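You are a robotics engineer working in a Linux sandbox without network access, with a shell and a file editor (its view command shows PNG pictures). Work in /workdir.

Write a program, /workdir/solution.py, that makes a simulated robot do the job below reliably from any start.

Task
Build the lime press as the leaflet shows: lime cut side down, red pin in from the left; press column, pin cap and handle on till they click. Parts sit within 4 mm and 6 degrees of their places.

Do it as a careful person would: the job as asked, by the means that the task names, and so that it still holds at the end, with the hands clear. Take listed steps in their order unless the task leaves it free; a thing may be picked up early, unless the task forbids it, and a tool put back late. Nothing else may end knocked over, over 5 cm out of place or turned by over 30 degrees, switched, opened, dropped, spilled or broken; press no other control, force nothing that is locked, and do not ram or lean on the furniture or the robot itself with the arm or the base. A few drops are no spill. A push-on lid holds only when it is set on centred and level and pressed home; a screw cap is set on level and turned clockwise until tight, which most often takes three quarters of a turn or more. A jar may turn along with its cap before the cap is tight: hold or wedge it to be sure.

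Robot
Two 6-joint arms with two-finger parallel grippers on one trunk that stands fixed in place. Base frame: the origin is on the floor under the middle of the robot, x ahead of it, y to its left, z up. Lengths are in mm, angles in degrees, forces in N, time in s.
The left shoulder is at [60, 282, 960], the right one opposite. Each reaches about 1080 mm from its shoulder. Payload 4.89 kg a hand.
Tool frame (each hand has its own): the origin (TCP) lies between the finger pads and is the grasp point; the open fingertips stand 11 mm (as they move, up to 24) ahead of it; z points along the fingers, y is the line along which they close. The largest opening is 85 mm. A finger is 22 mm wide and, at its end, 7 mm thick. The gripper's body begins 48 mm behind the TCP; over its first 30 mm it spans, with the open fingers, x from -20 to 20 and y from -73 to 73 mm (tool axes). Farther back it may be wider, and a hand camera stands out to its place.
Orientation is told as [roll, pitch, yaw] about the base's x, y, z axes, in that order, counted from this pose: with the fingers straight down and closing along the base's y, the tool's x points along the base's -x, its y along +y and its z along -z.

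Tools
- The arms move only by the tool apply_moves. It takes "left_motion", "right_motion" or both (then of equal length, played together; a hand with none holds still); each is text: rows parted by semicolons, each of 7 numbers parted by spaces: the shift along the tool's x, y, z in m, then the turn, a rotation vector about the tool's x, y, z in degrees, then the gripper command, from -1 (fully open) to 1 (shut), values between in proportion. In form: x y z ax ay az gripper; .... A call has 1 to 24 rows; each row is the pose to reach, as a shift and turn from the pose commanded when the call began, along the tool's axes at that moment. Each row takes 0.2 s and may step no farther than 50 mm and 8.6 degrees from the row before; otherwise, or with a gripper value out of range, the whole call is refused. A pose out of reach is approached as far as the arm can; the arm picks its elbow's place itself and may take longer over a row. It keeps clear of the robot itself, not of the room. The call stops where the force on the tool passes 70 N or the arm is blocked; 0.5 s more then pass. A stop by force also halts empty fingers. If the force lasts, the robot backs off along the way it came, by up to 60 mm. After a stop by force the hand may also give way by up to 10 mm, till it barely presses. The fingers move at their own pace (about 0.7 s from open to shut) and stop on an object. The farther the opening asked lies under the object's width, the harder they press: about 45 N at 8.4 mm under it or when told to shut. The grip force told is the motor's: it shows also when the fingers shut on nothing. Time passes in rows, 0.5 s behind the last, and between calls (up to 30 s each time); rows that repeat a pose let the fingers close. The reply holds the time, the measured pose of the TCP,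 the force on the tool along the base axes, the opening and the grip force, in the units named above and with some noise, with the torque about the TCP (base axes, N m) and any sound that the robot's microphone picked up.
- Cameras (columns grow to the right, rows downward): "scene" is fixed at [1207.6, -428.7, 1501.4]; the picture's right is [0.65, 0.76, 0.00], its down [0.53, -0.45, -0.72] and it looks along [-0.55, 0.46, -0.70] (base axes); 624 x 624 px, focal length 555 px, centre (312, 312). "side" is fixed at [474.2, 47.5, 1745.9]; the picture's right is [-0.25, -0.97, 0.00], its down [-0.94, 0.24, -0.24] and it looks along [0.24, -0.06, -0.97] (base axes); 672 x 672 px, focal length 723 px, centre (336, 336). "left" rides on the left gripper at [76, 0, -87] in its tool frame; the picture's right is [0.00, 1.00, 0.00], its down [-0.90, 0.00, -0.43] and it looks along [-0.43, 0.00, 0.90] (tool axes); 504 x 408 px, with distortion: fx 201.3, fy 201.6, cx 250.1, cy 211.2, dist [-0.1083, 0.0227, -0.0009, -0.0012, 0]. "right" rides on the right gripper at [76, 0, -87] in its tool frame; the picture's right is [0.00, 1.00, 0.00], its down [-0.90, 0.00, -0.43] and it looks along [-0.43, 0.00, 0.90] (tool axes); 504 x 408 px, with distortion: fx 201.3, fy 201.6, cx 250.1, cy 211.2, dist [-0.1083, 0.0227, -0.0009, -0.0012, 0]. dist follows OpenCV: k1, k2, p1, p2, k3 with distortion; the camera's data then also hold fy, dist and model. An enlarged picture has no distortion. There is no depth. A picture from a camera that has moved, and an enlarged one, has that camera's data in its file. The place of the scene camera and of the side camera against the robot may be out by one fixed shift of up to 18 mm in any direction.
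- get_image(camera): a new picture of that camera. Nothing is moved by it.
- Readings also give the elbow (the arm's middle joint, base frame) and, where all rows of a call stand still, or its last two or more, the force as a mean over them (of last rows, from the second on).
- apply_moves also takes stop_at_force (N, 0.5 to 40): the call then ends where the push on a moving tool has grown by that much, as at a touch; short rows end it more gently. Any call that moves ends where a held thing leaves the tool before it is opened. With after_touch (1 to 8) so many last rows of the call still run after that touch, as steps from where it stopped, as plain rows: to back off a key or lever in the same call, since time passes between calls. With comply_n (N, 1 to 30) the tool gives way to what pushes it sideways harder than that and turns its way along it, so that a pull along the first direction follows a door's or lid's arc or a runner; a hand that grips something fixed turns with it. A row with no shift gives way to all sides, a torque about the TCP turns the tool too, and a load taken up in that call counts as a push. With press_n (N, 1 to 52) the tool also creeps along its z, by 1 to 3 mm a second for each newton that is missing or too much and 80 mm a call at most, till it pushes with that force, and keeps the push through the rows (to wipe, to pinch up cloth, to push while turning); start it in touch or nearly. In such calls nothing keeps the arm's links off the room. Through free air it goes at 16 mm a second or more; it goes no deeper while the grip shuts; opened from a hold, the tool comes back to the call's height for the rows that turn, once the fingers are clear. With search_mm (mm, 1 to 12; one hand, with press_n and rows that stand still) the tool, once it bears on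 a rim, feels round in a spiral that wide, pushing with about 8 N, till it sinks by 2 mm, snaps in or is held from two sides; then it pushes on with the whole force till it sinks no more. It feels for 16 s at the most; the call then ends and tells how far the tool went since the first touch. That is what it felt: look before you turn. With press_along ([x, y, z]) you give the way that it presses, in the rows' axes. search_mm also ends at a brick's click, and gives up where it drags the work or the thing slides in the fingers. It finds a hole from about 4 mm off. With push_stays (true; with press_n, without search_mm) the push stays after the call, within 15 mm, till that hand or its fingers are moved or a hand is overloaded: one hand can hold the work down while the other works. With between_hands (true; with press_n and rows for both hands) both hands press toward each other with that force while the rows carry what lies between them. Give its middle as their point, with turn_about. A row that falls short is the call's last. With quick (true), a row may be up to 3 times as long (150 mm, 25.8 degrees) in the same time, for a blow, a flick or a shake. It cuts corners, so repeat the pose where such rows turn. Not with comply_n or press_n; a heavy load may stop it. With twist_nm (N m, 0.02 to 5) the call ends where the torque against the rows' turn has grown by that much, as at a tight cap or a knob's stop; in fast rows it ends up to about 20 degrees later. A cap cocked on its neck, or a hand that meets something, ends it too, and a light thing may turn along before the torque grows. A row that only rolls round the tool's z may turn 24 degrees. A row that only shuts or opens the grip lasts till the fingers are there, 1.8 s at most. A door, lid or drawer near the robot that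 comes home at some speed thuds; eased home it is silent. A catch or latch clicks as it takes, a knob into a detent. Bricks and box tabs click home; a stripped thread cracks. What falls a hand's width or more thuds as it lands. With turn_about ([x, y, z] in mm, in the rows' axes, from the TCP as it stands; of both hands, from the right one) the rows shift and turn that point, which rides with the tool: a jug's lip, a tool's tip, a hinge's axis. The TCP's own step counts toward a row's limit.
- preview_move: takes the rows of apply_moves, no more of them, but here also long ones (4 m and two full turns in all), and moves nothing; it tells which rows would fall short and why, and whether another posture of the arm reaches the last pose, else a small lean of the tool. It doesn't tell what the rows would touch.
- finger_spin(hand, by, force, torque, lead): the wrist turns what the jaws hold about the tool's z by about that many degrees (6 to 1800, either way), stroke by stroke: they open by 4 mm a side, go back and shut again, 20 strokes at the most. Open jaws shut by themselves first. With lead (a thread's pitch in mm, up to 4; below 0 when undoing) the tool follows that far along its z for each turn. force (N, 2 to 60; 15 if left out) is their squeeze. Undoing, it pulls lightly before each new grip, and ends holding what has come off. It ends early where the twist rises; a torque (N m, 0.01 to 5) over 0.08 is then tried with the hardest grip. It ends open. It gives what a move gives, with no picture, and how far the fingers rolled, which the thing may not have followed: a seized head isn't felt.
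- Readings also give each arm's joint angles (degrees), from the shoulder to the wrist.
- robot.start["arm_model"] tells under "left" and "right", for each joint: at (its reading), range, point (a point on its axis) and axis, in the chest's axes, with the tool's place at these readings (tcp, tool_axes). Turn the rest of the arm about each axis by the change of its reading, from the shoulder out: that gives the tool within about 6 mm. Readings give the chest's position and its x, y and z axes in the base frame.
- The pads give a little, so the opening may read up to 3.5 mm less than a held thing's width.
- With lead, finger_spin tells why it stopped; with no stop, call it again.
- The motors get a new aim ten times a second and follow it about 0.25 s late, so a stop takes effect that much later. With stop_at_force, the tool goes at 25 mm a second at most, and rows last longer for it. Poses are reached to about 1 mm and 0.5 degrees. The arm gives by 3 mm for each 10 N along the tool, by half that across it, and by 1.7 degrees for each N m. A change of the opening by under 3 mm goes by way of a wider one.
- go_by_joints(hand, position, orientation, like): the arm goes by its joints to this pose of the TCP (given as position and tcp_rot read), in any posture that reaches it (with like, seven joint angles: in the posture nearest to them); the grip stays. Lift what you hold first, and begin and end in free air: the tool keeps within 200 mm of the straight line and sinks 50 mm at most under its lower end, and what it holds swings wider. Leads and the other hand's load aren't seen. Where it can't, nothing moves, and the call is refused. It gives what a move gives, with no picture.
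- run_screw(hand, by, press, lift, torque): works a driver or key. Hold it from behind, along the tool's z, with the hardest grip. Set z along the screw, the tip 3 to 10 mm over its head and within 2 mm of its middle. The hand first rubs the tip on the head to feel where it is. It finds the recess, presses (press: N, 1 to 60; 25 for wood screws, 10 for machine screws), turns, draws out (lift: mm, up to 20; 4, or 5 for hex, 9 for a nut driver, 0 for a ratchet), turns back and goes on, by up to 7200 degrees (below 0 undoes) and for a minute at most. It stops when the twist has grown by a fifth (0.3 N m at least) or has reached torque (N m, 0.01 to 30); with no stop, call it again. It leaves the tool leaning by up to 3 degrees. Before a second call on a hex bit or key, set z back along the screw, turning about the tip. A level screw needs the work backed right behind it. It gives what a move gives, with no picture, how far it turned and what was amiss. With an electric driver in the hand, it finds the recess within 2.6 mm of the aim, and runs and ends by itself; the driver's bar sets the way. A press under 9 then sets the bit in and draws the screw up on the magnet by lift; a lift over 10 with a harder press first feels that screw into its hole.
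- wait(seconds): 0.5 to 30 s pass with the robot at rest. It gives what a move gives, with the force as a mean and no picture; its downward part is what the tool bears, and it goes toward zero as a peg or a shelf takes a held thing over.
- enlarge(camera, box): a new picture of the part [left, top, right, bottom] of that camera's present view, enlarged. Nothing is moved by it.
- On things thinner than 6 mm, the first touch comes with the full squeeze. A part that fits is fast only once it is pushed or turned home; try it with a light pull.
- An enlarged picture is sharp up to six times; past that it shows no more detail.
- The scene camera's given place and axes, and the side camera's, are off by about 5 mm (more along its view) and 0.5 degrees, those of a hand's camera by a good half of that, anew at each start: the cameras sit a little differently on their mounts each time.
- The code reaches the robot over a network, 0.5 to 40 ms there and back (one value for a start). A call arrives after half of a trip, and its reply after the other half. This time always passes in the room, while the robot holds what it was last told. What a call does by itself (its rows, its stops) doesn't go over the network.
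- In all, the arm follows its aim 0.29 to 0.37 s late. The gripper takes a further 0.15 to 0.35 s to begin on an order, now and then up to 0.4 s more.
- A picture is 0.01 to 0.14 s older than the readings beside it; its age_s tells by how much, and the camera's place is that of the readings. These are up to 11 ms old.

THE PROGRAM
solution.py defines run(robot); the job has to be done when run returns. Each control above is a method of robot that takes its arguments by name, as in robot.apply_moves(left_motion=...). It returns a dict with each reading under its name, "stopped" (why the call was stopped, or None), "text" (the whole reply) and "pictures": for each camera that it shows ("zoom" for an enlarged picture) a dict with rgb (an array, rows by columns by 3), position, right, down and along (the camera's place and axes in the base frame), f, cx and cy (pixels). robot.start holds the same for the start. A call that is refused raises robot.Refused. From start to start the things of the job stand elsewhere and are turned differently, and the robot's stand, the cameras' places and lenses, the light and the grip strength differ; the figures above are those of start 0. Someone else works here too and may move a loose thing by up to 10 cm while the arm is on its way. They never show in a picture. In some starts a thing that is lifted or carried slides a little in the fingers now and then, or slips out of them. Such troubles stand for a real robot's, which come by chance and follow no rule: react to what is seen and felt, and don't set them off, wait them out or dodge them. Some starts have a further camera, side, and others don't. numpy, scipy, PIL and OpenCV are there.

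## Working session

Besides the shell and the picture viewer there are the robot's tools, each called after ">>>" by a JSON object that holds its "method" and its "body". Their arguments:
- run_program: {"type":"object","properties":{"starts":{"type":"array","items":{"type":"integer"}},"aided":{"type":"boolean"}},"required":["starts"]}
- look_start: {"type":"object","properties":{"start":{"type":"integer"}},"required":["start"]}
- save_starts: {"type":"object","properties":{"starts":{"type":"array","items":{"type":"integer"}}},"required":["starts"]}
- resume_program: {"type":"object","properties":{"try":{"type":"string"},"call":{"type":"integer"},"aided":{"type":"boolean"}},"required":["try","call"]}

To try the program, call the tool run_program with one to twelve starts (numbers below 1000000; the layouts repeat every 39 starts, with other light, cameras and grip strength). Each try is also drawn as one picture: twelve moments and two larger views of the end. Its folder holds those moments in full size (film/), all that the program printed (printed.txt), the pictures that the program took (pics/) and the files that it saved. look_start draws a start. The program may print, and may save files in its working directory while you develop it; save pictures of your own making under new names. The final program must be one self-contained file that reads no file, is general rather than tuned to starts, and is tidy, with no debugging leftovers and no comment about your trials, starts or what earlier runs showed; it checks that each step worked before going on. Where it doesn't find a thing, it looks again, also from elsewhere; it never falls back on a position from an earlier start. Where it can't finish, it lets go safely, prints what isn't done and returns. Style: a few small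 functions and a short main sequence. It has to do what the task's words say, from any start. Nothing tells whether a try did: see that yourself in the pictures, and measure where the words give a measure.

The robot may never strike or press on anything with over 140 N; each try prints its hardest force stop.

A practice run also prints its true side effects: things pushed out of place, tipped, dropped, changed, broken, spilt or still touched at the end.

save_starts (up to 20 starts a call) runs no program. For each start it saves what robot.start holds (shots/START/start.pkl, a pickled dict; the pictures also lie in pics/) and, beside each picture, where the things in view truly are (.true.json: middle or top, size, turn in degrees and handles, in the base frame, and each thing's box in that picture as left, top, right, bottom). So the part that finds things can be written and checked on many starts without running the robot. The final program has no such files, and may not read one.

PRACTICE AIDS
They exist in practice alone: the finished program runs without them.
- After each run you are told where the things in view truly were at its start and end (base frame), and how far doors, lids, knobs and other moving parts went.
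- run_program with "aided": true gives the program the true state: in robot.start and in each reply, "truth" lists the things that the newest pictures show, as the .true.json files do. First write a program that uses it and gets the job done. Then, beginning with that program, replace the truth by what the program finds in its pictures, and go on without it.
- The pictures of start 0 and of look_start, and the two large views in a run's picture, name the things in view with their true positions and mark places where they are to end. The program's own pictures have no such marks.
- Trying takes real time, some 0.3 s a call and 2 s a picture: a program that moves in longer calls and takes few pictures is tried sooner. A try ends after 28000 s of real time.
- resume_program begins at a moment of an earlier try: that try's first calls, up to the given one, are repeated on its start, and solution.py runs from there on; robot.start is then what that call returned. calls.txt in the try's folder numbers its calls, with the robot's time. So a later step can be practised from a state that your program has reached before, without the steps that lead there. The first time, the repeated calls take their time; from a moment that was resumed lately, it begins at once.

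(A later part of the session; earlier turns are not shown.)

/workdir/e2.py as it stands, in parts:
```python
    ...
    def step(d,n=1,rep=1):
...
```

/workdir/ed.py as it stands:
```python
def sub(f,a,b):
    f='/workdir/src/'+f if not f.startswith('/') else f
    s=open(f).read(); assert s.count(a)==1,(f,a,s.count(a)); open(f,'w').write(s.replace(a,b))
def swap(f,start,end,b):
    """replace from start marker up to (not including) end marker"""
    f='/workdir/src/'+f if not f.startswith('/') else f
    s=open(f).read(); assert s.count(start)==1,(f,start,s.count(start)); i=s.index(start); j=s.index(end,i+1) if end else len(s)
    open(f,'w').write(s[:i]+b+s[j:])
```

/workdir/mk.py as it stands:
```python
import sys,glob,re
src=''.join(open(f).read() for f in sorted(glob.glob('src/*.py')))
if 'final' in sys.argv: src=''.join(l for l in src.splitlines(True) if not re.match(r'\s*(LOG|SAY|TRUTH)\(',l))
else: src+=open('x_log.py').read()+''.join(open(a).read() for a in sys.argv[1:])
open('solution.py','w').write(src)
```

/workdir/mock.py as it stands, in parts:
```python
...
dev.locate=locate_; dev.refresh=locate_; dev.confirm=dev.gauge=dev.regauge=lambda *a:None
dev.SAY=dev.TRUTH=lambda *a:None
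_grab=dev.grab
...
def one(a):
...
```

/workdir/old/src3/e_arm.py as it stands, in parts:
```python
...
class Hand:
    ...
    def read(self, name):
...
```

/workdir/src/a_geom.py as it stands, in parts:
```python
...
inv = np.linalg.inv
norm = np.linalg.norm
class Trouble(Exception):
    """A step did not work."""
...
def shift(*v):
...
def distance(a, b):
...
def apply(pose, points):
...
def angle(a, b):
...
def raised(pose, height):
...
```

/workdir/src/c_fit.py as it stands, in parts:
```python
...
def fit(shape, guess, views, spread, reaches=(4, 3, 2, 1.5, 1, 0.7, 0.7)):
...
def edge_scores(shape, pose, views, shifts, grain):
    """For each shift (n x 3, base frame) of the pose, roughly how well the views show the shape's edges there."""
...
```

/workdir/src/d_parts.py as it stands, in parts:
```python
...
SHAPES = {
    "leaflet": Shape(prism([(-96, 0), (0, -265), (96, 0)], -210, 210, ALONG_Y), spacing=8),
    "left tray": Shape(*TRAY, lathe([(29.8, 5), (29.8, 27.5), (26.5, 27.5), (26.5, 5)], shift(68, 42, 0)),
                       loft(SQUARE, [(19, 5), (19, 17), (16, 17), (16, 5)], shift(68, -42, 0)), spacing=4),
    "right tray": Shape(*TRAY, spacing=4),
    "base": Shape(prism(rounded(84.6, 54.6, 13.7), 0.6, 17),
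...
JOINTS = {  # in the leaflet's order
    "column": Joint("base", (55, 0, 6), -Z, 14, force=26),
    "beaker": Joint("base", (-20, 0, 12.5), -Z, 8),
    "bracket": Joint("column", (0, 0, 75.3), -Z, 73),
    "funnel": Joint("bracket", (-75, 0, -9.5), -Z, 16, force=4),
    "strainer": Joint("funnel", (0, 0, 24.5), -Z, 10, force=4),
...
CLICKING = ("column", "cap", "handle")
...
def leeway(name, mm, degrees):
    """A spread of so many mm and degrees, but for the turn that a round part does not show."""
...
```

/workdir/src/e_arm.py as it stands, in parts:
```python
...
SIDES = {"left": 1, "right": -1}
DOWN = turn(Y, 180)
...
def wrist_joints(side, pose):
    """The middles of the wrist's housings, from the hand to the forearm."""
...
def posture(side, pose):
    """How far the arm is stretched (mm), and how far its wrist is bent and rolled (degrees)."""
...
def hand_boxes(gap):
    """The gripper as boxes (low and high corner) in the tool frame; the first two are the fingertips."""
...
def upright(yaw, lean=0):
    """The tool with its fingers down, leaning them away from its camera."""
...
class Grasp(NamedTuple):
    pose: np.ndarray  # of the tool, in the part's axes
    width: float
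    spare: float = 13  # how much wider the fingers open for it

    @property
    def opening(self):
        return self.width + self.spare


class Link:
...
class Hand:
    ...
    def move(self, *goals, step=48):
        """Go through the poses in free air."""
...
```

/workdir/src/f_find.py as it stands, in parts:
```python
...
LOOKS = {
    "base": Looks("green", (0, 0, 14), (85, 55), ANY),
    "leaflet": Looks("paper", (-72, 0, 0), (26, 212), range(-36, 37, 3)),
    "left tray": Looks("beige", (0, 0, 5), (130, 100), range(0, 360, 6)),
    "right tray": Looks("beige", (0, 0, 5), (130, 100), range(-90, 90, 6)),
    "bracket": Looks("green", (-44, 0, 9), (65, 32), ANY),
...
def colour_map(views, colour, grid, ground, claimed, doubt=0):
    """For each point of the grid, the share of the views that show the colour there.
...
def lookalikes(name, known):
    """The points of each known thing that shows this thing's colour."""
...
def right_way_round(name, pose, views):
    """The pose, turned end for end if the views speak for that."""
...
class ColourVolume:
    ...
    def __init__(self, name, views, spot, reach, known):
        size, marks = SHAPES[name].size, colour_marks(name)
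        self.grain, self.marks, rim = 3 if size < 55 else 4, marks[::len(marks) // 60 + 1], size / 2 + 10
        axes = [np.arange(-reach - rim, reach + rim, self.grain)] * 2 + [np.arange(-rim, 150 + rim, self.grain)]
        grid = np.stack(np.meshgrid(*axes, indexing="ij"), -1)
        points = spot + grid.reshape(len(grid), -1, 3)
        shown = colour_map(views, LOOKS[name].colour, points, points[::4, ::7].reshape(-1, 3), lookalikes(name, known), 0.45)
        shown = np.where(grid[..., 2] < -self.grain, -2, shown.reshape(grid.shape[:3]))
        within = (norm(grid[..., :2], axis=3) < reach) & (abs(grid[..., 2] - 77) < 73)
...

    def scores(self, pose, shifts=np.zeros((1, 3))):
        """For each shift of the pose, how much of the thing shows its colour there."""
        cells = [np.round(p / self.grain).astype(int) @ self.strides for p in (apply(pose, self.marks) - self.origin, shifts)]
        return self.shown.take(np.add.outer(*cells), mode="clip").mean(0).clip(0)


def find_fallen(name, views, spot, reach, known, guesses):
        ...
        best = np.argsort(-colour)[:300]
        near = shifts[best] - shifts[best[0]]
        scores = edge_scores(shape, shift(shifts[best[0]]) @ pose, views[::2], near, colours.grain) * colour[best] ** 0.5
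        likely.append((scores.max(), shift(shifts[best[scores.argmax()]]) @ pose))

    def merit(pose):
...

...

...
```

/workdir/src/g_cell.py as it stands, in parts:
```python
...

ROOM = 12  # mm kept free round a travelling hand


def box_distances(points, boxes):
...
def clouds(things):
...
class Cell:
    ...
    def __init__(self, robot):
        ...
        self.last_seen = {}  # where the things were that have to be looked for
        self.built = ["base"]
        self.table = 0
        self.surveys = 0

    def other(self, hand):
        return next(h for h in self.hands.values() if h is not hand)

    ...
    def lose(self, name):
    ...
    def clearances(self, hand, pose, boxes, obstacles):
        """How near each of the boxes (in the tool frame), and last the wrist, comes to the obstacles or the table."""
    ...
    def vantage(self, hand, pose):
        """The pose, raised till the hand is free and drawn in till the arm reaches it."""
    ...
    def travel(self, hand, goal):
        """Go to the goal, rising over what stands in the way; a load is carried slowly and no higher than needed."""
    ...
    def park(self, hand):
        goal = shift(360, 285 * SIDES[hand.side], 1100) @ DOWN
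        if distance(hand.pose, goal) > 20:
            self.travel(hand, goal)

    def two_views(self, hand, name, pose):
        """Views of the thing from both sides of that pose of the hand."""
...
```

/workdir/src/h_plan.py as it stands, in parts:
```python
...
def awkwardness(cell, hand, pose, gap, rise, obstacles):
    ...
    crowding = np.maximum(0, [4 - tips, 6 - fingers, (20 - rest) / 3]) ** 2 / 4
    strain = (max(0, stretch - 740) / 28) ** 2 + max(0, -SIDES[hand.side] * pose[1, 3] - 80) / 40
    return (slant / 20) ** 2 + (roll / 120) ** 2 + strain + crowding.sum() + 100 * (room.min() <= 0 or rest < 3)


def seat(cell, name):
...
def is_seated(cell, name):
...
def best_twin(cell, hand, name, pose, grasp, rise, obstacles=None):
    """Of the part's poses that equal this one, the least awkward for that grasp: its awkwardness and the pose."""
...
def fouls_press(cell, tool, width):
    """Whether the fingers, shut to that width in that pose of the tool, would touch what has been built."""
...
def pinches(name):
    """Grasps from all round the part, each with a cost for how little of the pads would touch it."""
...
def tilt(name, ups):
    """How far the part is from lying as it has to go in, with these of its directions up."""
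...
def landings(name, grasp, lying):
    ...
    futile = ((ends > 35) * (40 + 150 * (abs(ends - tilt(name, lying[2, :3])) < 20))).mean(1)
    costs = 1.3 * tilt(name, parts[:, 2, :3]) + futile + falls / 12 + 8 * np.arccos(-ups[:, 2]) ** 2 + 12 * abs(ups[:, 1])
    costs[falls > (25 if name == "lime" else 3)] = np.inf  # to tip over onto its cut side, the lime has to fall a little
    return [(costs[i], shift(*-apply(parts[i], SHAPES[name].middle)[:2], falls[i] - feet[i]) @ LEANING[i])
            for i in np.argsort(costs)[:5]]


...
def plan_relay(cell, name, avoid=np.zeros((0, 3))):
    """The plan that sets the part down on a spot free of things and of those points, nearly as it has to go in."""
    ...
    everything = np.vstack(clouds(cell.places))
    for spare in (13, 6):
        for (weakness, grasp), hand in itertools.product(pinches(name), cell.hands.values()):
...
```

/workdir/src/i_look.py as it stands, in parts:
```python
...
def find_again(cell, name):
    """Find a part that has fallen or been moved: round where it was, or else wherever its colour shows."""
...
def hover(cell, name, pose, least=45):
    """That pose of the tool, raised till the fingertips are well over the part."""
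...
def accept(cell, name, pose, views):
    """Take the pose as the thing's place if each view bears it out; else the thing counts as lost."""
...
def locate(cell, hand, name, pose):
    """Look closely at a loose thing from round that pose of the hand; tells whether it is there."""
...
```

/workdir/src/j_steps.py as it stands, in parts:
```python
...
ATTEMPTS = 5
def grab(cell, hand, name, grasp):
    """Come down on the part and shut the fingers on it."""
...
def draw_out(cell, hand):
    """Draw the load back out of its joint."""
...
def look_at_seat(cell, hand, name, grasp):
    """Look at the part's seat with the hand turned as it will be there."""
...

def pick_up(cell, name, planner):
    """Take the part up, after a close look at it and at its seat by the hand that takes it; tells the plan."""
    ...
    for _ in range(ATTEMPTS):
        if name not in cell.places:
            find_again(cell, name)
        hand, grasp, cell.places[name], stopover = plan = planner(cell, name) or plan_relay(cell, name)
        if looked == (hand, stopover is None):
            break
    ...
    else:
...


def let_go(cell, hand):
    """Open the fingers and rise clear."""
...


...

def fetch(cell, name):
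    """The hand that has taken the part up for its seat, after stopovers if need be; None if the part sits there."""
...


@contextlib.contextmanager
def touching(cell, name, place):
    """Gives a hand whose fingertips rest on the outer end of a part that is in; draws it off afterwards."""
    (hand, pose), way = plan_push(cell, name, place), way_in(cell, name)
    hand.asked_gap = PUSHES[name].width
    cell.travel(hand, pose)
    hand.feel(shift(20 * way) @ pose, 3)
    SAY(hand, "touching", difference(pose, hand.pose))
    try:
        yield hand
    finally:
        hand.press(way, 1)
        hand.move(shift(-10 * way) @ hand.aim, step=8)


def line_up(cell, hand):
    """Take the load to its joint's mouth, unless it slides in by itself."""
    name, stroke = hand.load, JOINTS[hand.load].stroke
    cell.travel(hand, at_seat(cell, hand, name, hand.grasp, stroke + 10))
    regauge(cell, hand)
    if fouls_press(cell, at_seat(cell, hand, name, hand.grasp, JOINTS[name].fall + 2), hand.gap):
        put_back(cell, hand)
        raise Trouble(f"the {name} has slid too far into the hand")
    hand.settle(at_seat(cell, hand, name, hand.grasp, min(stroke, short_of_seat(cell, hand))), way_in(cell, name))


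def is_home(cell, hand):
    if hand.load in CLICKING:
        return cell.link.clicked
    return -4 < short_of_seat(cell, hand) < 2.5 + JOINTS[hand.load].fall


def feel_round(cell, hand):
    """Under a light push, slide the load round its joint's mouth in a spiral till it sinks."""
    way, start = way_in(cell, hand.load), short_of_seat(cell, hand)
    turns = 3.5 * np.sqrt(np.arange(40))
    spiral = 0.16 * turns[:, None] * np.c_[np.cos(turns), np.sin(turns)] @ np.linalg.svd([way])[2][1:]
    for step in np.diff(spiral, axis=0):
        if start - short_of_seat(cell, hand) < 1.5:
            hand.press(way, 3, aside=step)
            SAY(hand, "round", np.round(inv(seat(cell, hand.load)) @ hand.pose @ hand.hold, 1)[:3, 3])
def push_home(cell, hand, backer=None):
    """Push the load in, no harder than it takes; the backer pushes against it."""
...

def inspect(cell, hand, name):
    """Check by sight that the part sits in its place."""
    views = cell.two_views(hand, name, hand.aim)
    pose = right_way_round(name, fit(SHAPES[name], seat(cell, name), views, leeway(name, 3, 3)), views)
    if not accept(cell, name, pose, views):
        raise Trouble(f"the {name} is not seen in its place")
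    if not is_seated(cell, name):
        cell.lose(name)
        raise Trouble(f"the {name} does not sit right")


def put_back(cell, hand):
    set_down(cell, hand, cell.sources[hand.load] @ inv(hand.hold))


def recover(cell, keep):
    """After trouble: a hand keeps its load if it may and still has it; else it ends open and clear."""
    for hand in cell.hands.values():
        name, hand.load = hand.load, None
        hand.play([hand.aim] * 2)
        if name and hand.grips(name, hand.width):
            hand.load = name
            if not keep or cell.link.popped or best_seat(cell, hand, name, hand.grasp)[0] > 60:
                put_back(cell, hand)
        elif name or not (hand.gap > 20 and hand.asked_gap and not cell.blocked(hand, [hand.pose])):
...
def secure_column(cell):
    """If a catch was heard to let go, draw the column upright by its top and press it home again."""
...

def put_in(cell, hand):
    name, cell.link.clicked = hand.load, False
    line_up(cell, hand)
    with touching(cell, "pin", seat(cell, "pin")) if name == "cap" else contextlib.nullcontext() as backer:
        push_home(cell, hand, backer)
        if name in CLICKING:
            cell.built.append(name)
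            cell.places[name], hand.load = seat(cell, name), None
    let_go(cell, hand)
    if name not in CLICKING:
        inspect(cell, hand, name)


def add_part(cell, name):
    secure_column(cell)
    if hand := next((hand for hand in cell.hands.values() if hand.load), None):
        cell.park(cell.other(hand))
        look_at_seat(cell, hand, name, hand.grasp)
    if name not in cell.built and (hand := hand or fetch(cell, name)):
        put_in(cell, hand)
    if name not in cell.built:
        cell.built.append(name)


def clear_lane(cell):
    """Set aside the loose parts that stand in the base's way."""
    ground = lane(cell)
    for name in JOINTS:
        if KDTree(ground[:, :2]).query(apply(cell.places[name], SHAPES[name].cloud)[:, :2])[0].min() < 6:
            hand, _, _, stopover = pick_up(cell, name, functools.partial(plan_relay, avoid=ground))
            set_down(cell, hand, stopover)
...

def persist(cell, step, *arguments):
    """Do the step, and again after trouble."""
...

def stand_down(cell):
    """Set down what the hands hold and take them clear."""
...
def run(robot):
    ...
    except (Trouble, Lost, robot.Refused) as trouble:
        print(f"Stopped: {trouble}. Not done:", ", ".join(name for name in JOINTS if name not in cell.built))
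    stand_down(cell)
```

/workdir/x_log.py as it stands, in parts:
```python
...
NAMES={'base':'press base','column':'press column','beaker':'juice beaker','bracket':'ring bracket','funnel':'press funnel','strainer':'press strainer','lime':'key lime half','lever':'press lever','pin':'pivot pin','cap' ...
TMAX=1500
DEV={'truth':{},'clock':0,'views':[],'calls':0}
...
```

```bash
cd /workdir && (nohup python3 mock.py 0 12 column beaker bracket funnel strainer lime pin cap handle v > /tmp/mock1.txt 2>&1 &) ; sleep 20; awk 'length>120{print FILENAME": "FNR": "length}' src/*.py; python3 mk.py final; python3 -m pyflakes solution.py 2>&1 | head; python3 - <<'EOF'
import ast,re
s=open('/workdir/solution.py').read(); t=ast.parse(s)
names=set()
for n in ast.walk(t):
    if isinstance(n,(ast.FunctionDef,ast.ClassDef)): names.add(n.name)
for n in t.body:
    if isinstance(n,ast.Assign):
        for x in ast.walk(n.targets[0]):
            if isinstance(x,ast.Name): names.add(x.id)
    if isinstance(n,(ast.Import,ast.ImportFrom)):
        for a in n.names: names.add(a.asname or a.name)
print([n for n in names if len(re.findall(r'\b'+n+r'\b',s))<2])
print(len(s.splitlines()), sorted([(n.end_lineno-n.lineno+1,n.name) for n in ast.walk(t) if isinstance(n,ast.FunctionDef)])[-12:])
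for f in ast.walk(t):
    if isinstance(f,ast.FunctionDef):
        args=[a.arg for a in f.args.args]; used={x.id for x in ast.walk(f) if isinstance(x,ast.Name) and isinstance(x.ctx,ast.Load)}
        st={x.id for x in ast.walk(f) if isinstance(x,ast.Name) and isinstance(x.ctx,ast.Store)}
        u=[a for a in args+list(st) if a not in used and a not in('self','_')]
        if u: print(f.name,u)
EOF
```

```text
src/f_find.py: 157: 125
src/f_find.py: 166: 126
src/f_find.py: 179: 121
src/h_plan.py: 87: 128
src/h_plan.py: 135: 122
src/h_plan.py: 136: 121
src/h_plan.py: 184: 285
src/h_plan.py: 245: 139
python3.13: No module named pyflakes
['run']
1846 [(16, 'grab'), (16, 'study'), (17, 'between'), (18, 'play'), (19, 'candidates'), (20, 'slide_base'), (22, 'fit_together'), (24, 'pick_up'), (25, 'find_fallen'), (25, 'push_home'), (26, '__init__'), (28, 'plan_relay')]
edges ['eye', 'screens', 'most']
```

```bash
cd /workdir && cat > /tmp/p.py <<'EOF'
from ed import *
sub('f_find.py','''        shown = colour_map(views, LOOKS[name].colour, points, points[::4, ::7].reshape(-1, 3), lookalikes(name, known), 0.45)
''','''        ground = points[::4, ::7].reshape(-1, 3)
        shown = colour_map(views, LOOKS[name].colour, points, ground, lookalikes(name, known), doubt=0.45)
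''')
sub('f_find.py','''        cells = [np.round(p / self.grain).astype(int) @ self.strides for p in (apply(pose, self.marks) - self.origin, shifts)]
''','''        marks = apply(pose, self.marks) - self.origin
        cells = [np.round(points / self.grain).astype(int) @ self.strides for points in (marks, shifts)]
''')
sub('f_find.py','''        near = shifts[best] - shifts[best[0]]
        scores = edge_scores(shape, shift(shifts[best[0]]) @ pose, views[::2], near, colours.grain) * colour[best] ** 0.5
''','''        first, near = shift(shifts[best[0]]) @ pose, shifts[best] - shifts[best[0]]
        scores = edge_scores(shape, first, views[::2], near, colours.grain) * colour[best] ** 0.5
''')
sub('h_plan.py','''    costs = 1.3 * tilt(name, parts[:, 2, :3]) + futile + falls / 12 + 8 * np.arccos(-ups[:, 2]) ** 2 + 12 * abs(ups[:, 1])
    costs[falls > (25 if name == "lime" else 3)] = np.inf  # to tip over onto its cut side, the lime has to fall a little
''','''    costs = 1.3 * tilt(name, parts[:, 2, :3]) + futile + falls / 12
    costs += 8 * np.arccos(-ups[:, 2]) ** 2 + 12 * abs(ups[:, 1])
    costs[falls > (25 if name == "lime" else 3)] = np.inf  # to tip onto its cut side, the lime has to fall a little
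''')
# recheck after a fall
sub('j_steps.py','''        if name not in cell.places:
            find_again(cell, name)
        if name not in CLICKING and is_seated''','''        if name not in cell.places:
            find_again(cell, name)
            recheck(cell)
        if name not in CLICKING and is_seated''')
sub('j_steps.py','''def fetch(cell, name):''','''def inspect(cell, hand, name):
    """Check by sight, from round the hand's pose, that the part sits in its place."""
    views = cell.two_views(hand, name, hand.aim)
    pose = right_way_round(name, fit(SHAPES[name], seat(cell, name), views, leeway(name, 3, 3)), views)
    if not accept(cell, name, pose, views):
        raise Trouble(f"the {name} is not seen in its place")
    if not is_seated(cell, name):
        cell.lose(name)
        raise Trouble(f"the {name} does not sit right")


def recheck(cell):
    """A falling part may have struck the one that went in last, which counts as built only if it still sits."""
    name = cell.built[-1]
    if name in JOINTS and name not in CLICKING:
        hand = cell.hands["right"]
        cell.park(cell.other(hand))
        cell.travel(hand, cell.vantage(hand, shift(seat(cell, name)[:3, 3]) @ upright(0, 20) @ shift(0, 0, -100)))
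        cell.built.pop()
        inspect(cell, hand, name)
        cell.built.append(name)


def fetch(cell, name):''')
swap('j_steps.py','''def inspect(cell, hand, name):
    """Check by sight that''','def put_back','')
swap('j_steps.py','def put_in(cell, hand):','def clear_lane','''def put_in(cell, hand):
    name, cell.link.clicked = hand.load, False
    line_up(cell, hand)
    with touching(cell, "pin", seat(cell, "pin")) if name == "cap" else contextlib.nullcontext() as backer:
        push_home(cell, hand, backer)
        if name in CLICKING:
            cell.built.append(name)
            cell.places[name], hand.load = seat(cell, name), None
    let_go(cell, hand)
    if name not in CLICKING:
        inspect(cell, hand, name)
        cell.built.append(name)


def add_part(cell):
    """Put in the next part in the leaflet's order."""
    secure_column(cell)
    if hand := next((hand for hand in cell.hands.values() if hand.load), None):
        cell.park(cell.other(hand))
        look_at_seat(cell, hand, hand.load, hand.grasp)
        put_in(cell, hand)
    elif name := next(iter(cell.missing), None):
        if hand := fetch(cell, name):
            put_in(cell, hand)
        else:
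            cell.built.append(name)


''')
swap('j_steps.py','def persist(','def stand_down','''def persist(cell, step):
    """Do the step, and again after trouble."""
    for attempt in range(ATTEMPTS):
        try:
            if attempt:
                recover(cell, keep=step is add_part and attempt % 2)
            return step(cell)
        except Trouble as trouble:
            print(f"Trouble: {trouble}.")
    raise Trouble("too many attempts")


''')
sub('j_steps.py','''        for name in JOINTS:
            persist(cell, add_part, name)
''','''        while cell.missing:
            persist(cell, add_part)
''')
sub('j_steps.py','''", ".join(name for name in JOINTS if name not in cell.built))''','''", ".join(cell.missing) or "the column's catch")''')
sub('g_cell.py','''    def other(self, hand):''','''    @property
    def missing(self):
        return [name for name in JOINTS if name not in self.built]

    def other(self, hand):''')
EOF
python3 - < /tmp/p.py; cat /tmp/mock1.txt | cut -c1-260
```

```text
ok column s0 L21 [577.  88.]: 0 relays [[-0.0, 1.0, -0.0]] cpu5
FAIL column s1 L9 [985.  35.]: !no hand can take the column as it lies@pick_up !no hand can take the column as it lies@pick_up 1 relays [[0.0, -1.0, -0.1], [-0.0, -1.0, -0.1]] cpu11
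ok column s2 L24 [687. 348.]: 0 relays [[1.0, -0.0, -0.0]] cpu4
ok column s3 L33 [731. -95.]: 0 relays [[-0.0, -1.0, -0.1]] cpu4
ok column s4 L28 [906.  83.]: [l 250 w30 2>70] 1 relays [[0.0, -1.0, -0.0], [-0.0, 1.0, -0.0]] cpu28
ok column s5 L33 [808. -29.]: [r 45 w30 33>60] 1 relays [[1.0, -0.0, -0.1], [0.0, 0.0, 1.0]] cpu34
ok column s6 L8 [624. -57.]: 0 relays [[1.0, -0.0, -0.1]] cpu4
ok column s7 L18 [715. 366.]: 0 relays [[0.0, 1.0, -0.1]] cpu4
ok column s8 L15 [911. 225.]: 0 relays [[0.0, -1.0, -0.1]] cpu3
```

```bash
sleep 575; cut -c1-230 /tmp/mock1.txt | tail -n +10
```

```text
ok column s9 L28 [804.  33.]: [l 22 w30 52>40] 1 relays [[0.0, 1.0, -0.0], [0.0, -0.0, 1.0]] cpu35
ok column s10 L0 [628.  25.]: 0 relays [[-1.0, -0.0, -0.1]] cpu4
ok column s11 L17 [911. -74.]: [l 26 w30 42>50] 1 relays [[-0.0, -1.0, -0.0], [-0.0, 0.0, 1.0]] cpu26
ok beaker s0 L21 [ 969. -176.]: [r 34 w49 42>55] 1 relays [[0.3, 1.0, -0.0], [-0.0, -0.0, 1.0]] cpu35
ok beaker s1 L9 [993. -96.]: [r 54 w49 37>55] 1 relays [[-0.7, -0.7, -0.0], [-0.0, -0.0, 1.0]] cpu39
ok beaker s2 L24 [ 685. -468.]: 0 relays [[-0.0, 0.0, 1.0]] cpu6
ok beaker s3 L33 [1003. -133.]: [r 245 w49 35>35] [r 165 w49 60>45] [r 67 w49 5>60] 3 relays [[0.3, -1.0, -0.0], [-0.0, 0.0, -1.0], [-1.0, -0.1, -0.0], [-0.0, -0.0, 1.0]] cpu83
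ok beaker s4 L28 [ 756. -217.]: 0 relays [[0.0, 0.0, 1.0]] cpu12
ok beaker s5 L33 [1032. -102.]: 0 relays [[0.0, -0.0, 1.0]] cpu5
ok beaker s6 L8 [ 712. -364.]: [r 20 w49 41>50] 1 relays [[0.8, 0.6, -0.0], [0.0, 0.0, 1.0]] cpu35
ok beaker s7 L18 [ 743. -387.]: [r 162 w49 60>50] [l 25 w49 41>50] 2 relays [[0.0, 0.0, -1.0], [-1.0, -0.1, -0.0], [0.0, 0.0, 1.0]] cpu95
FAIL beaker s8 L15 [ 616. -328.]: [l 33 w49 44>50] !no way for the left hand@pick_up/locate_/two_views [l 33 w49 44>50] !no way for the left hand@pick_up/locate_/two_views 0 relays [[0.4, -0.9, -0.0]] cpu63
ok beaker s9 L28 [ 885. -248.]: 0 relays [[0.0, 0.0, 1.0]] cpu10
ok beaker s10 L0 [ 816. -180.]: 0 relays [[-0.9, -0.4, -0.0]] cpu6
ok beaker s11 L17 [ 727. -329.]: 0 relays [[-0.3, -1.0, -0.0]] cpu6
ok bracket s0 L33 [805. 111.]: [l 52 w39 13>65] 1 relays [[-0.1, 1.0, -0.0], [-0.0, 0.0, 1.0]] cpu34
ok bracket s1 L15 [670. 223.]: [l 22 w39 50>40] 1 relays [[-0.1, -1.0, 0.0], [-0.0, 0.0, 1.0]] cpu33
ok bracket s2 L0 [754. 196.]: 0 relays [[-0.0, 0.0, 1.0]] cpu5
ok bracket s3 L28 [669. 235.]: 0 relays [[-0.1, -1.0, 0.0]] cpu4
ok bracket s4 L24 [708. 145.]: 0 relays [[-0.0, -0.0, 1.0]] cpu6
ok bracket s5 L24 [682. 172.]: 0 relays [[-0.0, 0.0, 1.0]] cpu6
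ok bracket s6 L17 [745. 112.]: 0 relays [[-0.1, 1.0, -0.0]] cpu5
ok bracket s7 L8 [727. 167.]: [l 130 w64 36>60] 1 relays [[0.2, 0.0, -1.0], [-0.0, -0.0, 1.0]] cpu112
ok bracket s8 L9 [792. 189.]: 0 relays [[-0.0, -0.0, 1.0]] cpu5
ok bracket s9 L15 [661. 224.]: 0 relays [[-0.0, 0.0, 1.0]] cpu6
ok bracket s10 L9 [792. 179.]: 0 relays [[-0.1, -1.0, -0.0]] cpu8
ok bracket s11 L15 [673. 259.]: 0 relays [[-0.1, -0.9, 0.4]] cpu5
ok funnel s0 L21 [697. 362.]: 0 relays [[0.1, 0.5, 0.9]] cpu11
ok funnel s1 L9 [929.   9.]: 0 relays [[-0.4, -0.4, 0.9]] cpu10
ok funnel s2 L24 [873.  50.]: 0 relays [[0.0, 0.0, 1.0]] cpu12
ok funnel s3 L33 [871.  65.]: 0 relays [[0.1, -0.5, 0.9]] cpu11
ok funnel s4 L28 [823.  -6.]: 0 relays [[-0.4, -0.4, 0.9]] cpu14
ok funnel s5 L33 [1021.  122.]: 0 relays [[0.4, -0.4, 0.9]] cpu5
ok funnel s6 L8 [975. 149.]: 0 relays [[0.4, 0.3, 0.9]] cpu8
ok funnel s7 L18 [837. 374.]: [l 123 w51 60>45] 1 relays [[0.0, 0.0, -1.0], [-0.5, 0.0, 0.9]] cpu45
ok funnel s8 L15 [628.  25.]: 0 relays [[0.2, -0.5, 0.9]] cpu16
ok funnel s9 L28 [875.  33.]: 0 relays [[-0.1, 0.5, 0.9]] cpu13
ok funnel s10 L0 [954. 194.]: 0 relays [[-0.5, -0.2, 0.9]] cpu10
ok funnel s11 L17 [1024.  -14.]: 0 relays [[-0.1, -0.5, 0.9]] cpu7
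ok strainer s0 L28 [ 721. -201.]: 0 relays [[-0.0, -0.0, 1.0]] cpu13
ok strainer s1 L33 [ 776. -414.]: [r 145 w51 60>50] 1 relays [[0.0, -0.0, -1.0], [0.0, 0.0, 1.0]] cpu29
ok strainer s2 L17 [ 805. -448.]: 0 relays [[0.0, -0.0, 1.0]] cpu8
ok strainer s3 L18 [900. -87.]: [r 85 w51 10>55] 1 relays [[0.3, -1.0, 0.0], [0.0, -0.0, 1.0]] cpu54
ok strainer s4 L5 [757. -49.]: 0 relays [[0.0, 0.0, 1.0]] cpu11
ok strainer s5 L21 [ 721. -181.]: 0 relays [[0.0, -0.0, 1.0]] cpu13
ok strainer s6 L33 [ 778. -329.]: 0 relays [[0.8, 0.6, -0.0]] cpu6
FAIL strainer s7 L5 [983.  -1.]: !no hand can take the strainer as it lies@pick_up !no hand can take the strainer as it lies@pick_up 1 relays [[-0.0, -0.0, -1.0], [0.0, -0.0, -1.0]] cpu20
ok strainer s8 L21 [ 753. -184.]: 0 relays [[0.0, -0.0, 1.0]] cpu13
ok strainer s9 L33 [ 800. -495.]: 0 relays [[0.0, 0.0, 1.0]] cpu8
```

```bash
cd /workdir && cat > /tmp/p.py <<'EOF'
from ed import *
sub('h_plan.py','''    strain = (max(0, stretch - 740) / 28) ** 2 + max(0, -SIDES[hand.side] * pose[1, 3] - 80) / 40
    return (slant / 20) ** 2 + (roll / 120) ** 2 + strain + crowding.sum() + 100 * (room.min() <= 0 or rest < 3)
''','''    apart = norm(wrist_joints(hand.side, pose)[:, :2] - PARKING[cell.other(hand).side][:2, 3], axis=1).min()
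    strain = (max(0, stretch - 740) / 28) ** 2 + (max(0, 220 - apart) / 10) ** 2 + (roll / 120) ** 2
    strain += (slant / 20) ** 2 + max(0, -SIDES[hand.side] * pose[1, 3] - 80) / 40
    failures = sum(distance(pose, failed) < 25 and angle(pose[:3, 0], failed[:3, 0]) < 40 for failed in cell.failed)
    return strain + crowding.sum() + 12 * failures + 100 * (room.min() <= 0 or rest < 3)
''')
sub('g_cell.py','''ROOM = 12  # mm kept free round a travelling hand
''','''ROOM = 12  # mm kept free round a travelling hand
PARKING = {side: shift(360, 285 * sign, 1100) @ DOWN for side, sign in SIDES.items()}
''')
sub('g_cell.py','''        goal = shift(360, 285 * SIDES[hand.side], 1100) @ DOWN
        if distance(hand.pose, goal) > 20:
            self.travel(hand, goal)
''','''        if distance(hand.pose, PARKING[hand.side]) > 20:
            self.travel(hand, PARKING[hand.side])
''')
sub('g_cell.py','''        self.built = ["base"]
''','''        self.failed = []  # the tool's poses in which it did not get hold of a part
        self.built = ["base"]
''')
swap('j_steps.py','def pick_up(','def let_go','''@contextlib.contextmanager
def trying(cell, pose):
    """Remembers that pose of the tool if trouble comes of it, so that the next plan goes another way."""
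    try:
        yield
    except Trouble:
        cell.failed.append(pose)
        raise


def approach(cell, name, planner):
    """The plan for taking the part, after a close look at it and at its seat by the hand that is to take it."""
    looked = None
    for _ in range(ATTEMPTS):
        if name not in cell.places:
            find_again(cell, name)
        hand, grasp, cell.places[name], stopover = plan = planner(cell, name) or plan_relay(cell, name)
        if looked == (hand, stopover is None):
            return plan
        cell.park(cell.other(hand))
        hand.asked_gap = 85
        if stopover is None:
            look_at_seat(cell, hand, name, grasp)
        with trying(cell, plan.part @ grasp.pose):
            if locate(cell, hand, name, hover(cell, name, plan.part @ grasp.pose)):
                looked = hand, stopover is None
    raise Trouble(f"the {name} could not be made out from close by")


def pick_up(cell, name, planner):
    """Take the part up, or out of its joint; tells the plan."""
    hand, grasp, part, _ = plan = approach(cell, name, planner)
    with trying(cell, part @ grasp.pose):
        grab(cell, hand, name, grasp)
    if JOINTS[name].parent in cell.built and distance(part, seat(cell, name)) < JOINTS[name].stroke:
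        draw_out(cell, hand)
    else:
        cell.sources[name] = hand.pose @ hand.hold
        hand.move(raised(hand.aim, 25), step=10)
    return plan


''')
EOF
python3 - < /tmp/p.py; sleep 420; cut -c1-230 /tmp/mock1.txt | tail -n +59
```

```text
ok strainer s10 L6 [901.  48.]: [l 64 w51 39>40] 1 relays [[-0.9, -0.4, 0.0], [-0.0, 0.0, 1.0]] cpu54
ok strainer s11 L8 [ 943. -134.]: 0 relays [[0.0, 0.0, 1.0]] cpu8
ok lime s0 L28 [585. -53.]: [r 97 w42 53>55] 1 relays [[0.1, 0.5, -0.9], [-0.0, -0.0, 1.0]] cpu140
ok lime s1 L6 [ 774. -399.]: [r 95 w42 66>55] 1 relays [[-0.3, -0.3, -0.9], [0.0, 0.0, 1.0]] cpu71
ok lime s2 L33 [ 928. -289.]: 0 relays [[-0.0, -0.0, 1.0]] cpu9
ok lime s3 L6 [ 726. -322.]: [r 96 w42 54>55] 1 relays [[0.1, -0.4, -0.9], [0.0, 0.0, 1.0]] cpu62
ok lime s4 L28 [ 576. -423.]: 0 relays [[0.0, 0.0, 1.0]] cpu9
ok lime s5 L5 [751. -35.]: 0 relays [[0.0, -0.0, 1.0]] cpu13
ok lime s6 L15 [ 748. -183.]: [l 101 w42 53>55] 1 relays [[0.3, 0.3, -0.9], [0.0, -0.0, 1.0]] cpu112
ok lime s7 L18 [ 988. -267.]: [r 105 w42 49>70] 1 relays [[0.2, 0.4, -0.9], [-0.0, -0.0, 1.0]] cpu59
ok lime s8 L8 [ 689. -293.]: 0 relays [[0.0, -0.0, 1.0]] cpu11
ok lime s9 L6 [ 798. -223.]: 0 relays [[-0.0, 0.0, 1.0]] cpu12
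ok lime s10 L24 [ 664. -293.]: [r 89 w42 64>55] 1 relays [[-0.4, -0.2, -0.9], [-0.0, 0.0, 1.0]] cpu73
ok lime s11 L15 [677. -49.]: 0 relays [[-0.0, -0.0, 1.0]] cpu16
ok pin s0 L8 [705.   9.]: 0 relays [[0.3, 0.2, 0.9]] cpu4
ok pin s1 L0 [724. 155.]: 0 relays [[-0.8, 0.2, -0.5]] cpu3
ok pin s2 L9 [821.  92.]: [l 12 w22 17>10] 1 relays [[0.3, 0.2, 0.9], [-0.0, 0.2, -1.0]] cpu20
ok pin s3 L8 [748. 106.]: [l 20 w8 70>20] 1 relays [[0.0, -1.0, 0.0], [0.0, 0.2, -1.0]] cpu29
FAIL pin s4 L24 [691.  46.]: !no hand can take the pin as it lies@pick_up !no hand can take the pin as it lies@pick_up 1 relays [[-0.5, 0.2, 0.9], [-0.5, 0.2, 0.9]] cpu39
ok pin s5 L21 [565. 127.]: 0 relays [[0.3, 0.2, 0.9]] cpu7
ok pin s6 L21 [619. 178.]: 0 relays [[1.0, 0.2, 0.2]] cpu3
ok pin s7 L8 [760. 142.]: 0 relays [[0.2, 0.2, -1.0]] cpu4
ok pin s8 L6 [680. 169.]: 0 relays [[0.5, 0.2, 0.9]] cpu3
ok pin s9 L8 [715. 108.]: 0 relays [[0.0, 0.2, 1.0]] cpu7
ok pin s10 L18 [783. 133.]: [l 6 w8 3>10] 1 relays [[-1.0, 0.2, -0.0], [-0.0, 0.2, -1.0]] cpu18
ok pin s11 L9 [768. 136.]: [l 21 w8 70>20] 1 relays [[-0.0, -1.0, -0.0], [0.0, 0.2, -1.0]] cpu31
ok cap s0 L8 [ 680. -265.]: [r 35 w22 40>40] 1 relays [[-0.0, 1.0, 0.0], [0.1, -0.0, 1.0]] cpu28
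```

```bash
cd /workdir && cat > /tmp/a.py <<'EOF'
from mock import *
import mock
class Stop(Exception): pass
def pr(c,name,**k):
    ev=np.vstack(clouds(c.places)); res=[]
    p=c.places[name]; print(name,'mid in base',apply(inv(c.places['base'])@p,SHAPES[name].middle).round(),'base',c.places['base'][:2,3],'leaflet x',c.places['leaflet'][0,3] if 'leaflet' in c.places else None)
    pts=apply(p,SHAPES[name].cloud)
    print({n:round(KDTree(cl).query(pts)[0].min()) for n,cl in zip(c.places,clouds(c.places)) if n!=name and KDTree(cl).query(pts)[0].min()<50})
    for (w,g),h in itertools.product(pinches(name),c.hands.values()):
        g=g._replace(spare=6); cost,pose=best_twin(c,h,name,p,g,45,ev)
        if cost<np.inf: res.append((cost,h.side,g.width,round(angle((pose@g.pose)[:3,2],-Z)),c.clearances(h,pose@g.pose,hand_boxes(g.opening),ev).round(),fouls_press(c,pose@g.pose,g.width),round(posture(h.side,pose@g.pose)[0])))
    for r in sorted(res,key=lambda r:r[0])[:4]: print(r)
    raise Stop
dev.plan_relay=pr
for a in [('column',1),('strainer',7),('pin',4)]:
    try: one(a)
    except Stop: pass
EOF
PYTHONPATH=.:$PYTHONPATH python3 /tmp/a.py;  cut -c1-230 /tmp/mock1.txt | tail -n +86
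```

```text
column mid in base [177.  13.  24.] base [810.   7.] leaflet x None
{'left tray': 32}Traceback (most recent call last):
  File "/tmp/a.py", line 16, in <module>
    try: one(a)
         ~~~^^^
  File "/workdir/mock.py", line 60, in one
    h=fetch(c,n); line_up(c,h); res='ok'; break
  File "/workdir/src/j_steps.py", line 141, in fetch
    recheck(cell)
    ~~~~~~~^^^^^^
  File "/workdir/src/j_steps.py", line 132, in recheck
    inspect(cell, hand, name)
    ~~~~~~~^^^^^^^^^^^^^^^^^^
  File "/workdir/src/j_steps.py", line 116, in inspect
    pose = right_way_round(name, fit(SHAPES[name], seat(cell, name), views, leeway(name, 3, 3)), views)
                                 ~~~^^^^^^^^^^^^^^^^^^^^^^^^^^^^^^^^^^^^^^^^^^^^^^^^^^^^^^^^^^^
  File "/workdir/src/c_fit.py", line 152, in fit
    return fit_together([shape], [guess], [spread], [views], reaches)[0]
           ~~~~~~~~~~~~^^^^^^^^^^^^^^^^^^^^^^^^^^^^^^^^^^^^^^^^^^^^^^
  File "/workdir/src/c_fit.py", line 132, in fit_together
    poses, mounts = list(guesses), views[0][0].mounts
                                   ^^^^^^^^^^^^^^^^^^
AttributeError: 'NoneType' object has no attribute 'mounts'
```

```bash
cd /workdir && sed -i 's/^dev.SAY=dev.TRUTH/dev.inspect=lambda c,h,n: c.two_views(h,n,h.aim)\ndev.SAY=dev.TRUTH/' mock.py && sed -i "s/('column',1),//" /tmp/a.py && PYTHONPATH=.:$PYTHONPATH python3 /tmp/a.py;  cut -c1-230 /tmp/mock1.txt | tail -n +86
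```

```text
strainer mid in base [117. -48.  13.] base [858.  15.] leaflet x None
{'base': 7, 'column': 32}
(np.float64(116.14314533857998), 'left', 51, 40, array([ 3.,  3., 10., 10., 27., 13.,  0.,  0.,  0.,  0., 35.]), np.False_, 766)
(np.float64(116.83681849868827), 'left', 51, 30, array([ 3.,  3., 11., 11., 29., 15.,  0.,  0., 17.,  0., 37.]), np.False_, 791)
(np.float64(116.87226159134293), 'left', 51, 30, array([ 3.,  3.,  6.,  6., 24., 15.,  0.,  0., 15.,  0., 29.]), np.False_, 791)
(np.float64(116.92442275148119), 'left', 51, 40, array([ 2.,  2.,  6.,  6., 16., 10.,  0.,  0.,  0.,  0., 22.]), np.False_, 768)
pin mid in base [-37.  85.  13.] base [733. -36.] leaflet x None
{'base': 12, 'beaker': 42, 'left tray': 5}
(np.float64(104.29185641255927), 'left', 8, 10, array([ 0.,  3.,  8., 12., 24., 25., 19., 19., 23., 30., 98.]), np.False_, 565)
(np.float64(104.41758511499268), 'right', 8, 10, array([ 0.,  3.,  8., 12., 24., 25., 19., 19., 23., 30., 75.]), np.False_, 639)
(np.float64(104.96076740914862), 'left', 8, 15, array([  0.,   3.,   5.,  10.,  21.,  21.,  19.,  30.,  30.,  30., 123.]), np.False_, 593)
(np.float64(104.96992883312123), 'left', 8, 18, array([  0.,   3.,   6.,   6.,  23.,  24.,  18.,  30.,  30.,  30., 132.]), np.False_, 563)
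ok cap s1 L0 [726. -57.]: [r 7 w16 23>0] 1 relays [[-0.9, -0.0, -0.5], [0.7, -0.0, 0.7]] cpu37
ok cap s2 L9 [ 662. -112.]: 0 relays [[0.3, 0.0, 1.0]] cpu4
ok cap s3 L8 [733. -56.]: 0 relays [[0.0, -1.0, 0.0]] cpu6
```

```bash
cd /workdir && sed -i 's/for spare in (13, 6):/for spare in (13, 6, 3):/' src/h_plan.py && cut -c1-200 /tmp/mock1.txt | tail -n +89; pkill -f mock.py; cat > /tmp/a.py <<'EOF'
from mock import *
from multiprocessing import Pool
for o in Pool(2).imap(one,[('pin',4),('beaker',8),('handle',0),('handle',1),('cap',8),('lever',2)]): print(o,flush=True)
EOF
PYTHONPATH=.:$PYTHONPATH timeout 500 python3 /tmp/a.py v; python3 mk.py
```

```text
FAIL pin s4 L24 [691.  46.]: !no hand can take the pin as it lies@pick_up/approach !no hand can take the pin as it lies@pick_up/approach 1 relays [[-0.5, 0.2, 0.9], [-0.5, 0.2, 0.9]] cpu66
ok beaker s8 L15 [ 616. -328.]: [r 34 w49 45>60] 1 relays [[0.4, -0.9, -0.0], [0.0, 0.0, 1.0]] cpu54
ok handle s0 L21 [ 710. -132.]: 0 relays [[-0.0, 0.9, 0.3]] cpu8
ok handle s1 L9 [ 789. -127.]: 0 relays [[-0.0, -0.9, -0.4]] cpu7
ok cap s8 L6 [ 719. -109.]: 0 relays [[0.0, -1.0, 0.0]] cpu4
ok lever s2 L8 [ 839. -213.]: 0 relays [[-0.1, -0.0, 1.0]] cpu5
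```

```bash
cd /workdir && sed -i 's/for spare in (13, 6, 3):/for spare in (13, 6):/' src/h_plan.py && sed -i 's/^TMAX=1500/TMAX=1900/' x_log.py && python3 mk.py && timeout 400 python3 t9.py 1 3 4 12 27 33 0 6 19 8 | cut -c1-250
```

```text
 1  SLIDE r [0. 3.] -166 col l20/20   2+1  bea r20/20   1+1  bra l20/20   1+3  fun l 0/ 0   0+0  str r 0/ 0   0+0  lim r 0/ 0   0+1  lev r 0/ 0   0+0  pin l28/28   3+2  cap r28/28   3+2  han r 0/ 0   0+0  33s
 3  SLIDE r [-20.  -3.] 0 col r 0/ 0   1+1  bea r30/30   4+5  bra l10/10   1+2  fun l40/40   8+115 str r10/10   0+1  lim r30/30   4+3  lev r 0/ 0   4+3  pin l28/31   3+4  cap r28/40   3+8  han r20/25   1+3  27s
 4  SLIDE r [-100.   -2.] 0 col l40/40   5+4  bea r20/20   1+1  bra l20/20   1+1  fun l13/20   0+1  str r 0/ 0   0+0  lim r 0/ 0   0+1  lev r10/10   0+0  pin l28/28   3+3  cap r28/28   3+2  han r 0/ 0   0+0  20s
12  SLIDE r [-90. -11.] 0 col l20/20   1+1  bea r30/30   3+2  bra l20/20   1+1  fun l39/70   6+12 str r10/10   0+0  lim r 0/ 0   0+1  lev r10/10   0+0  pin l28/28   3+2  cap r28/28   3+2  han r 0/ 0   0+0  16s
27  SLIDE r [-40.  -7.] 0 col r30/30   3+4  bea r20/20   1+1  bra r40/40  11+4  fun r20/20   1+1  str r20/20   1+1  lim r20/20   1+2  lev r20/20   1+4  pin l28/40   3+5  cap r28/40   3+6  han r10/10   0+0  20s
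33  SLIDE r [-50.   0.] 0 col l20/20   1+3  bea r30/30   5+2  bra l20/20   1+3  fun l29/60   6+9  str r 0/ 0   0+0  lim r 0/ 0   0+1  lev r10/10   0+0  pin l28/31   3+3  cap r28/28   3+2  han r 0/ 0   0+0  17s
 0  col l10/10   1+1  bea r20/20   1+1  bra l20/20   1+4  fun l10/10   1+0  str r10/10   0+0  lim l 0/ 0   0+1  lev r10/10   0+0  pin l28/31   3+3  cap r28/28   3+2  han r 0/ 0   0+0  20s
 6  col l20/20   1+1  bea r20/20   1+1  bra l10/10   0+1  fun l 5/ 0   0+0  str l20/20   3+1  lim r10/10   0+1  lev r 0/ 0   0+0  pin l28/28   3+2  cap r28/28   3+2  han r 0/ 0   0+0  20s
19  SLIDE l [-50.   1.] -163 col l10/10   1+1  bea r20/20   1+1  bra l10/10   0+1  fun l27/60   3+9  str r10/10   0+0  lim r20/20   2+2  lev r10/10   1+0  pin l28/28   3+2  cap r28/28   3+2  han r 0/ 0   0+0  13s
 8  NO SLIDE col r20/20   1+1  bea r20/20   1+1  bra l30/30   2+2  fun l11/40   1+4  str r10/10   0+0  lim r10/10   0+1  lev r10/10   0+1  pin l28/31   3+4  cap r28/28   3+3  han r 0/ 0   0+0  30s
```

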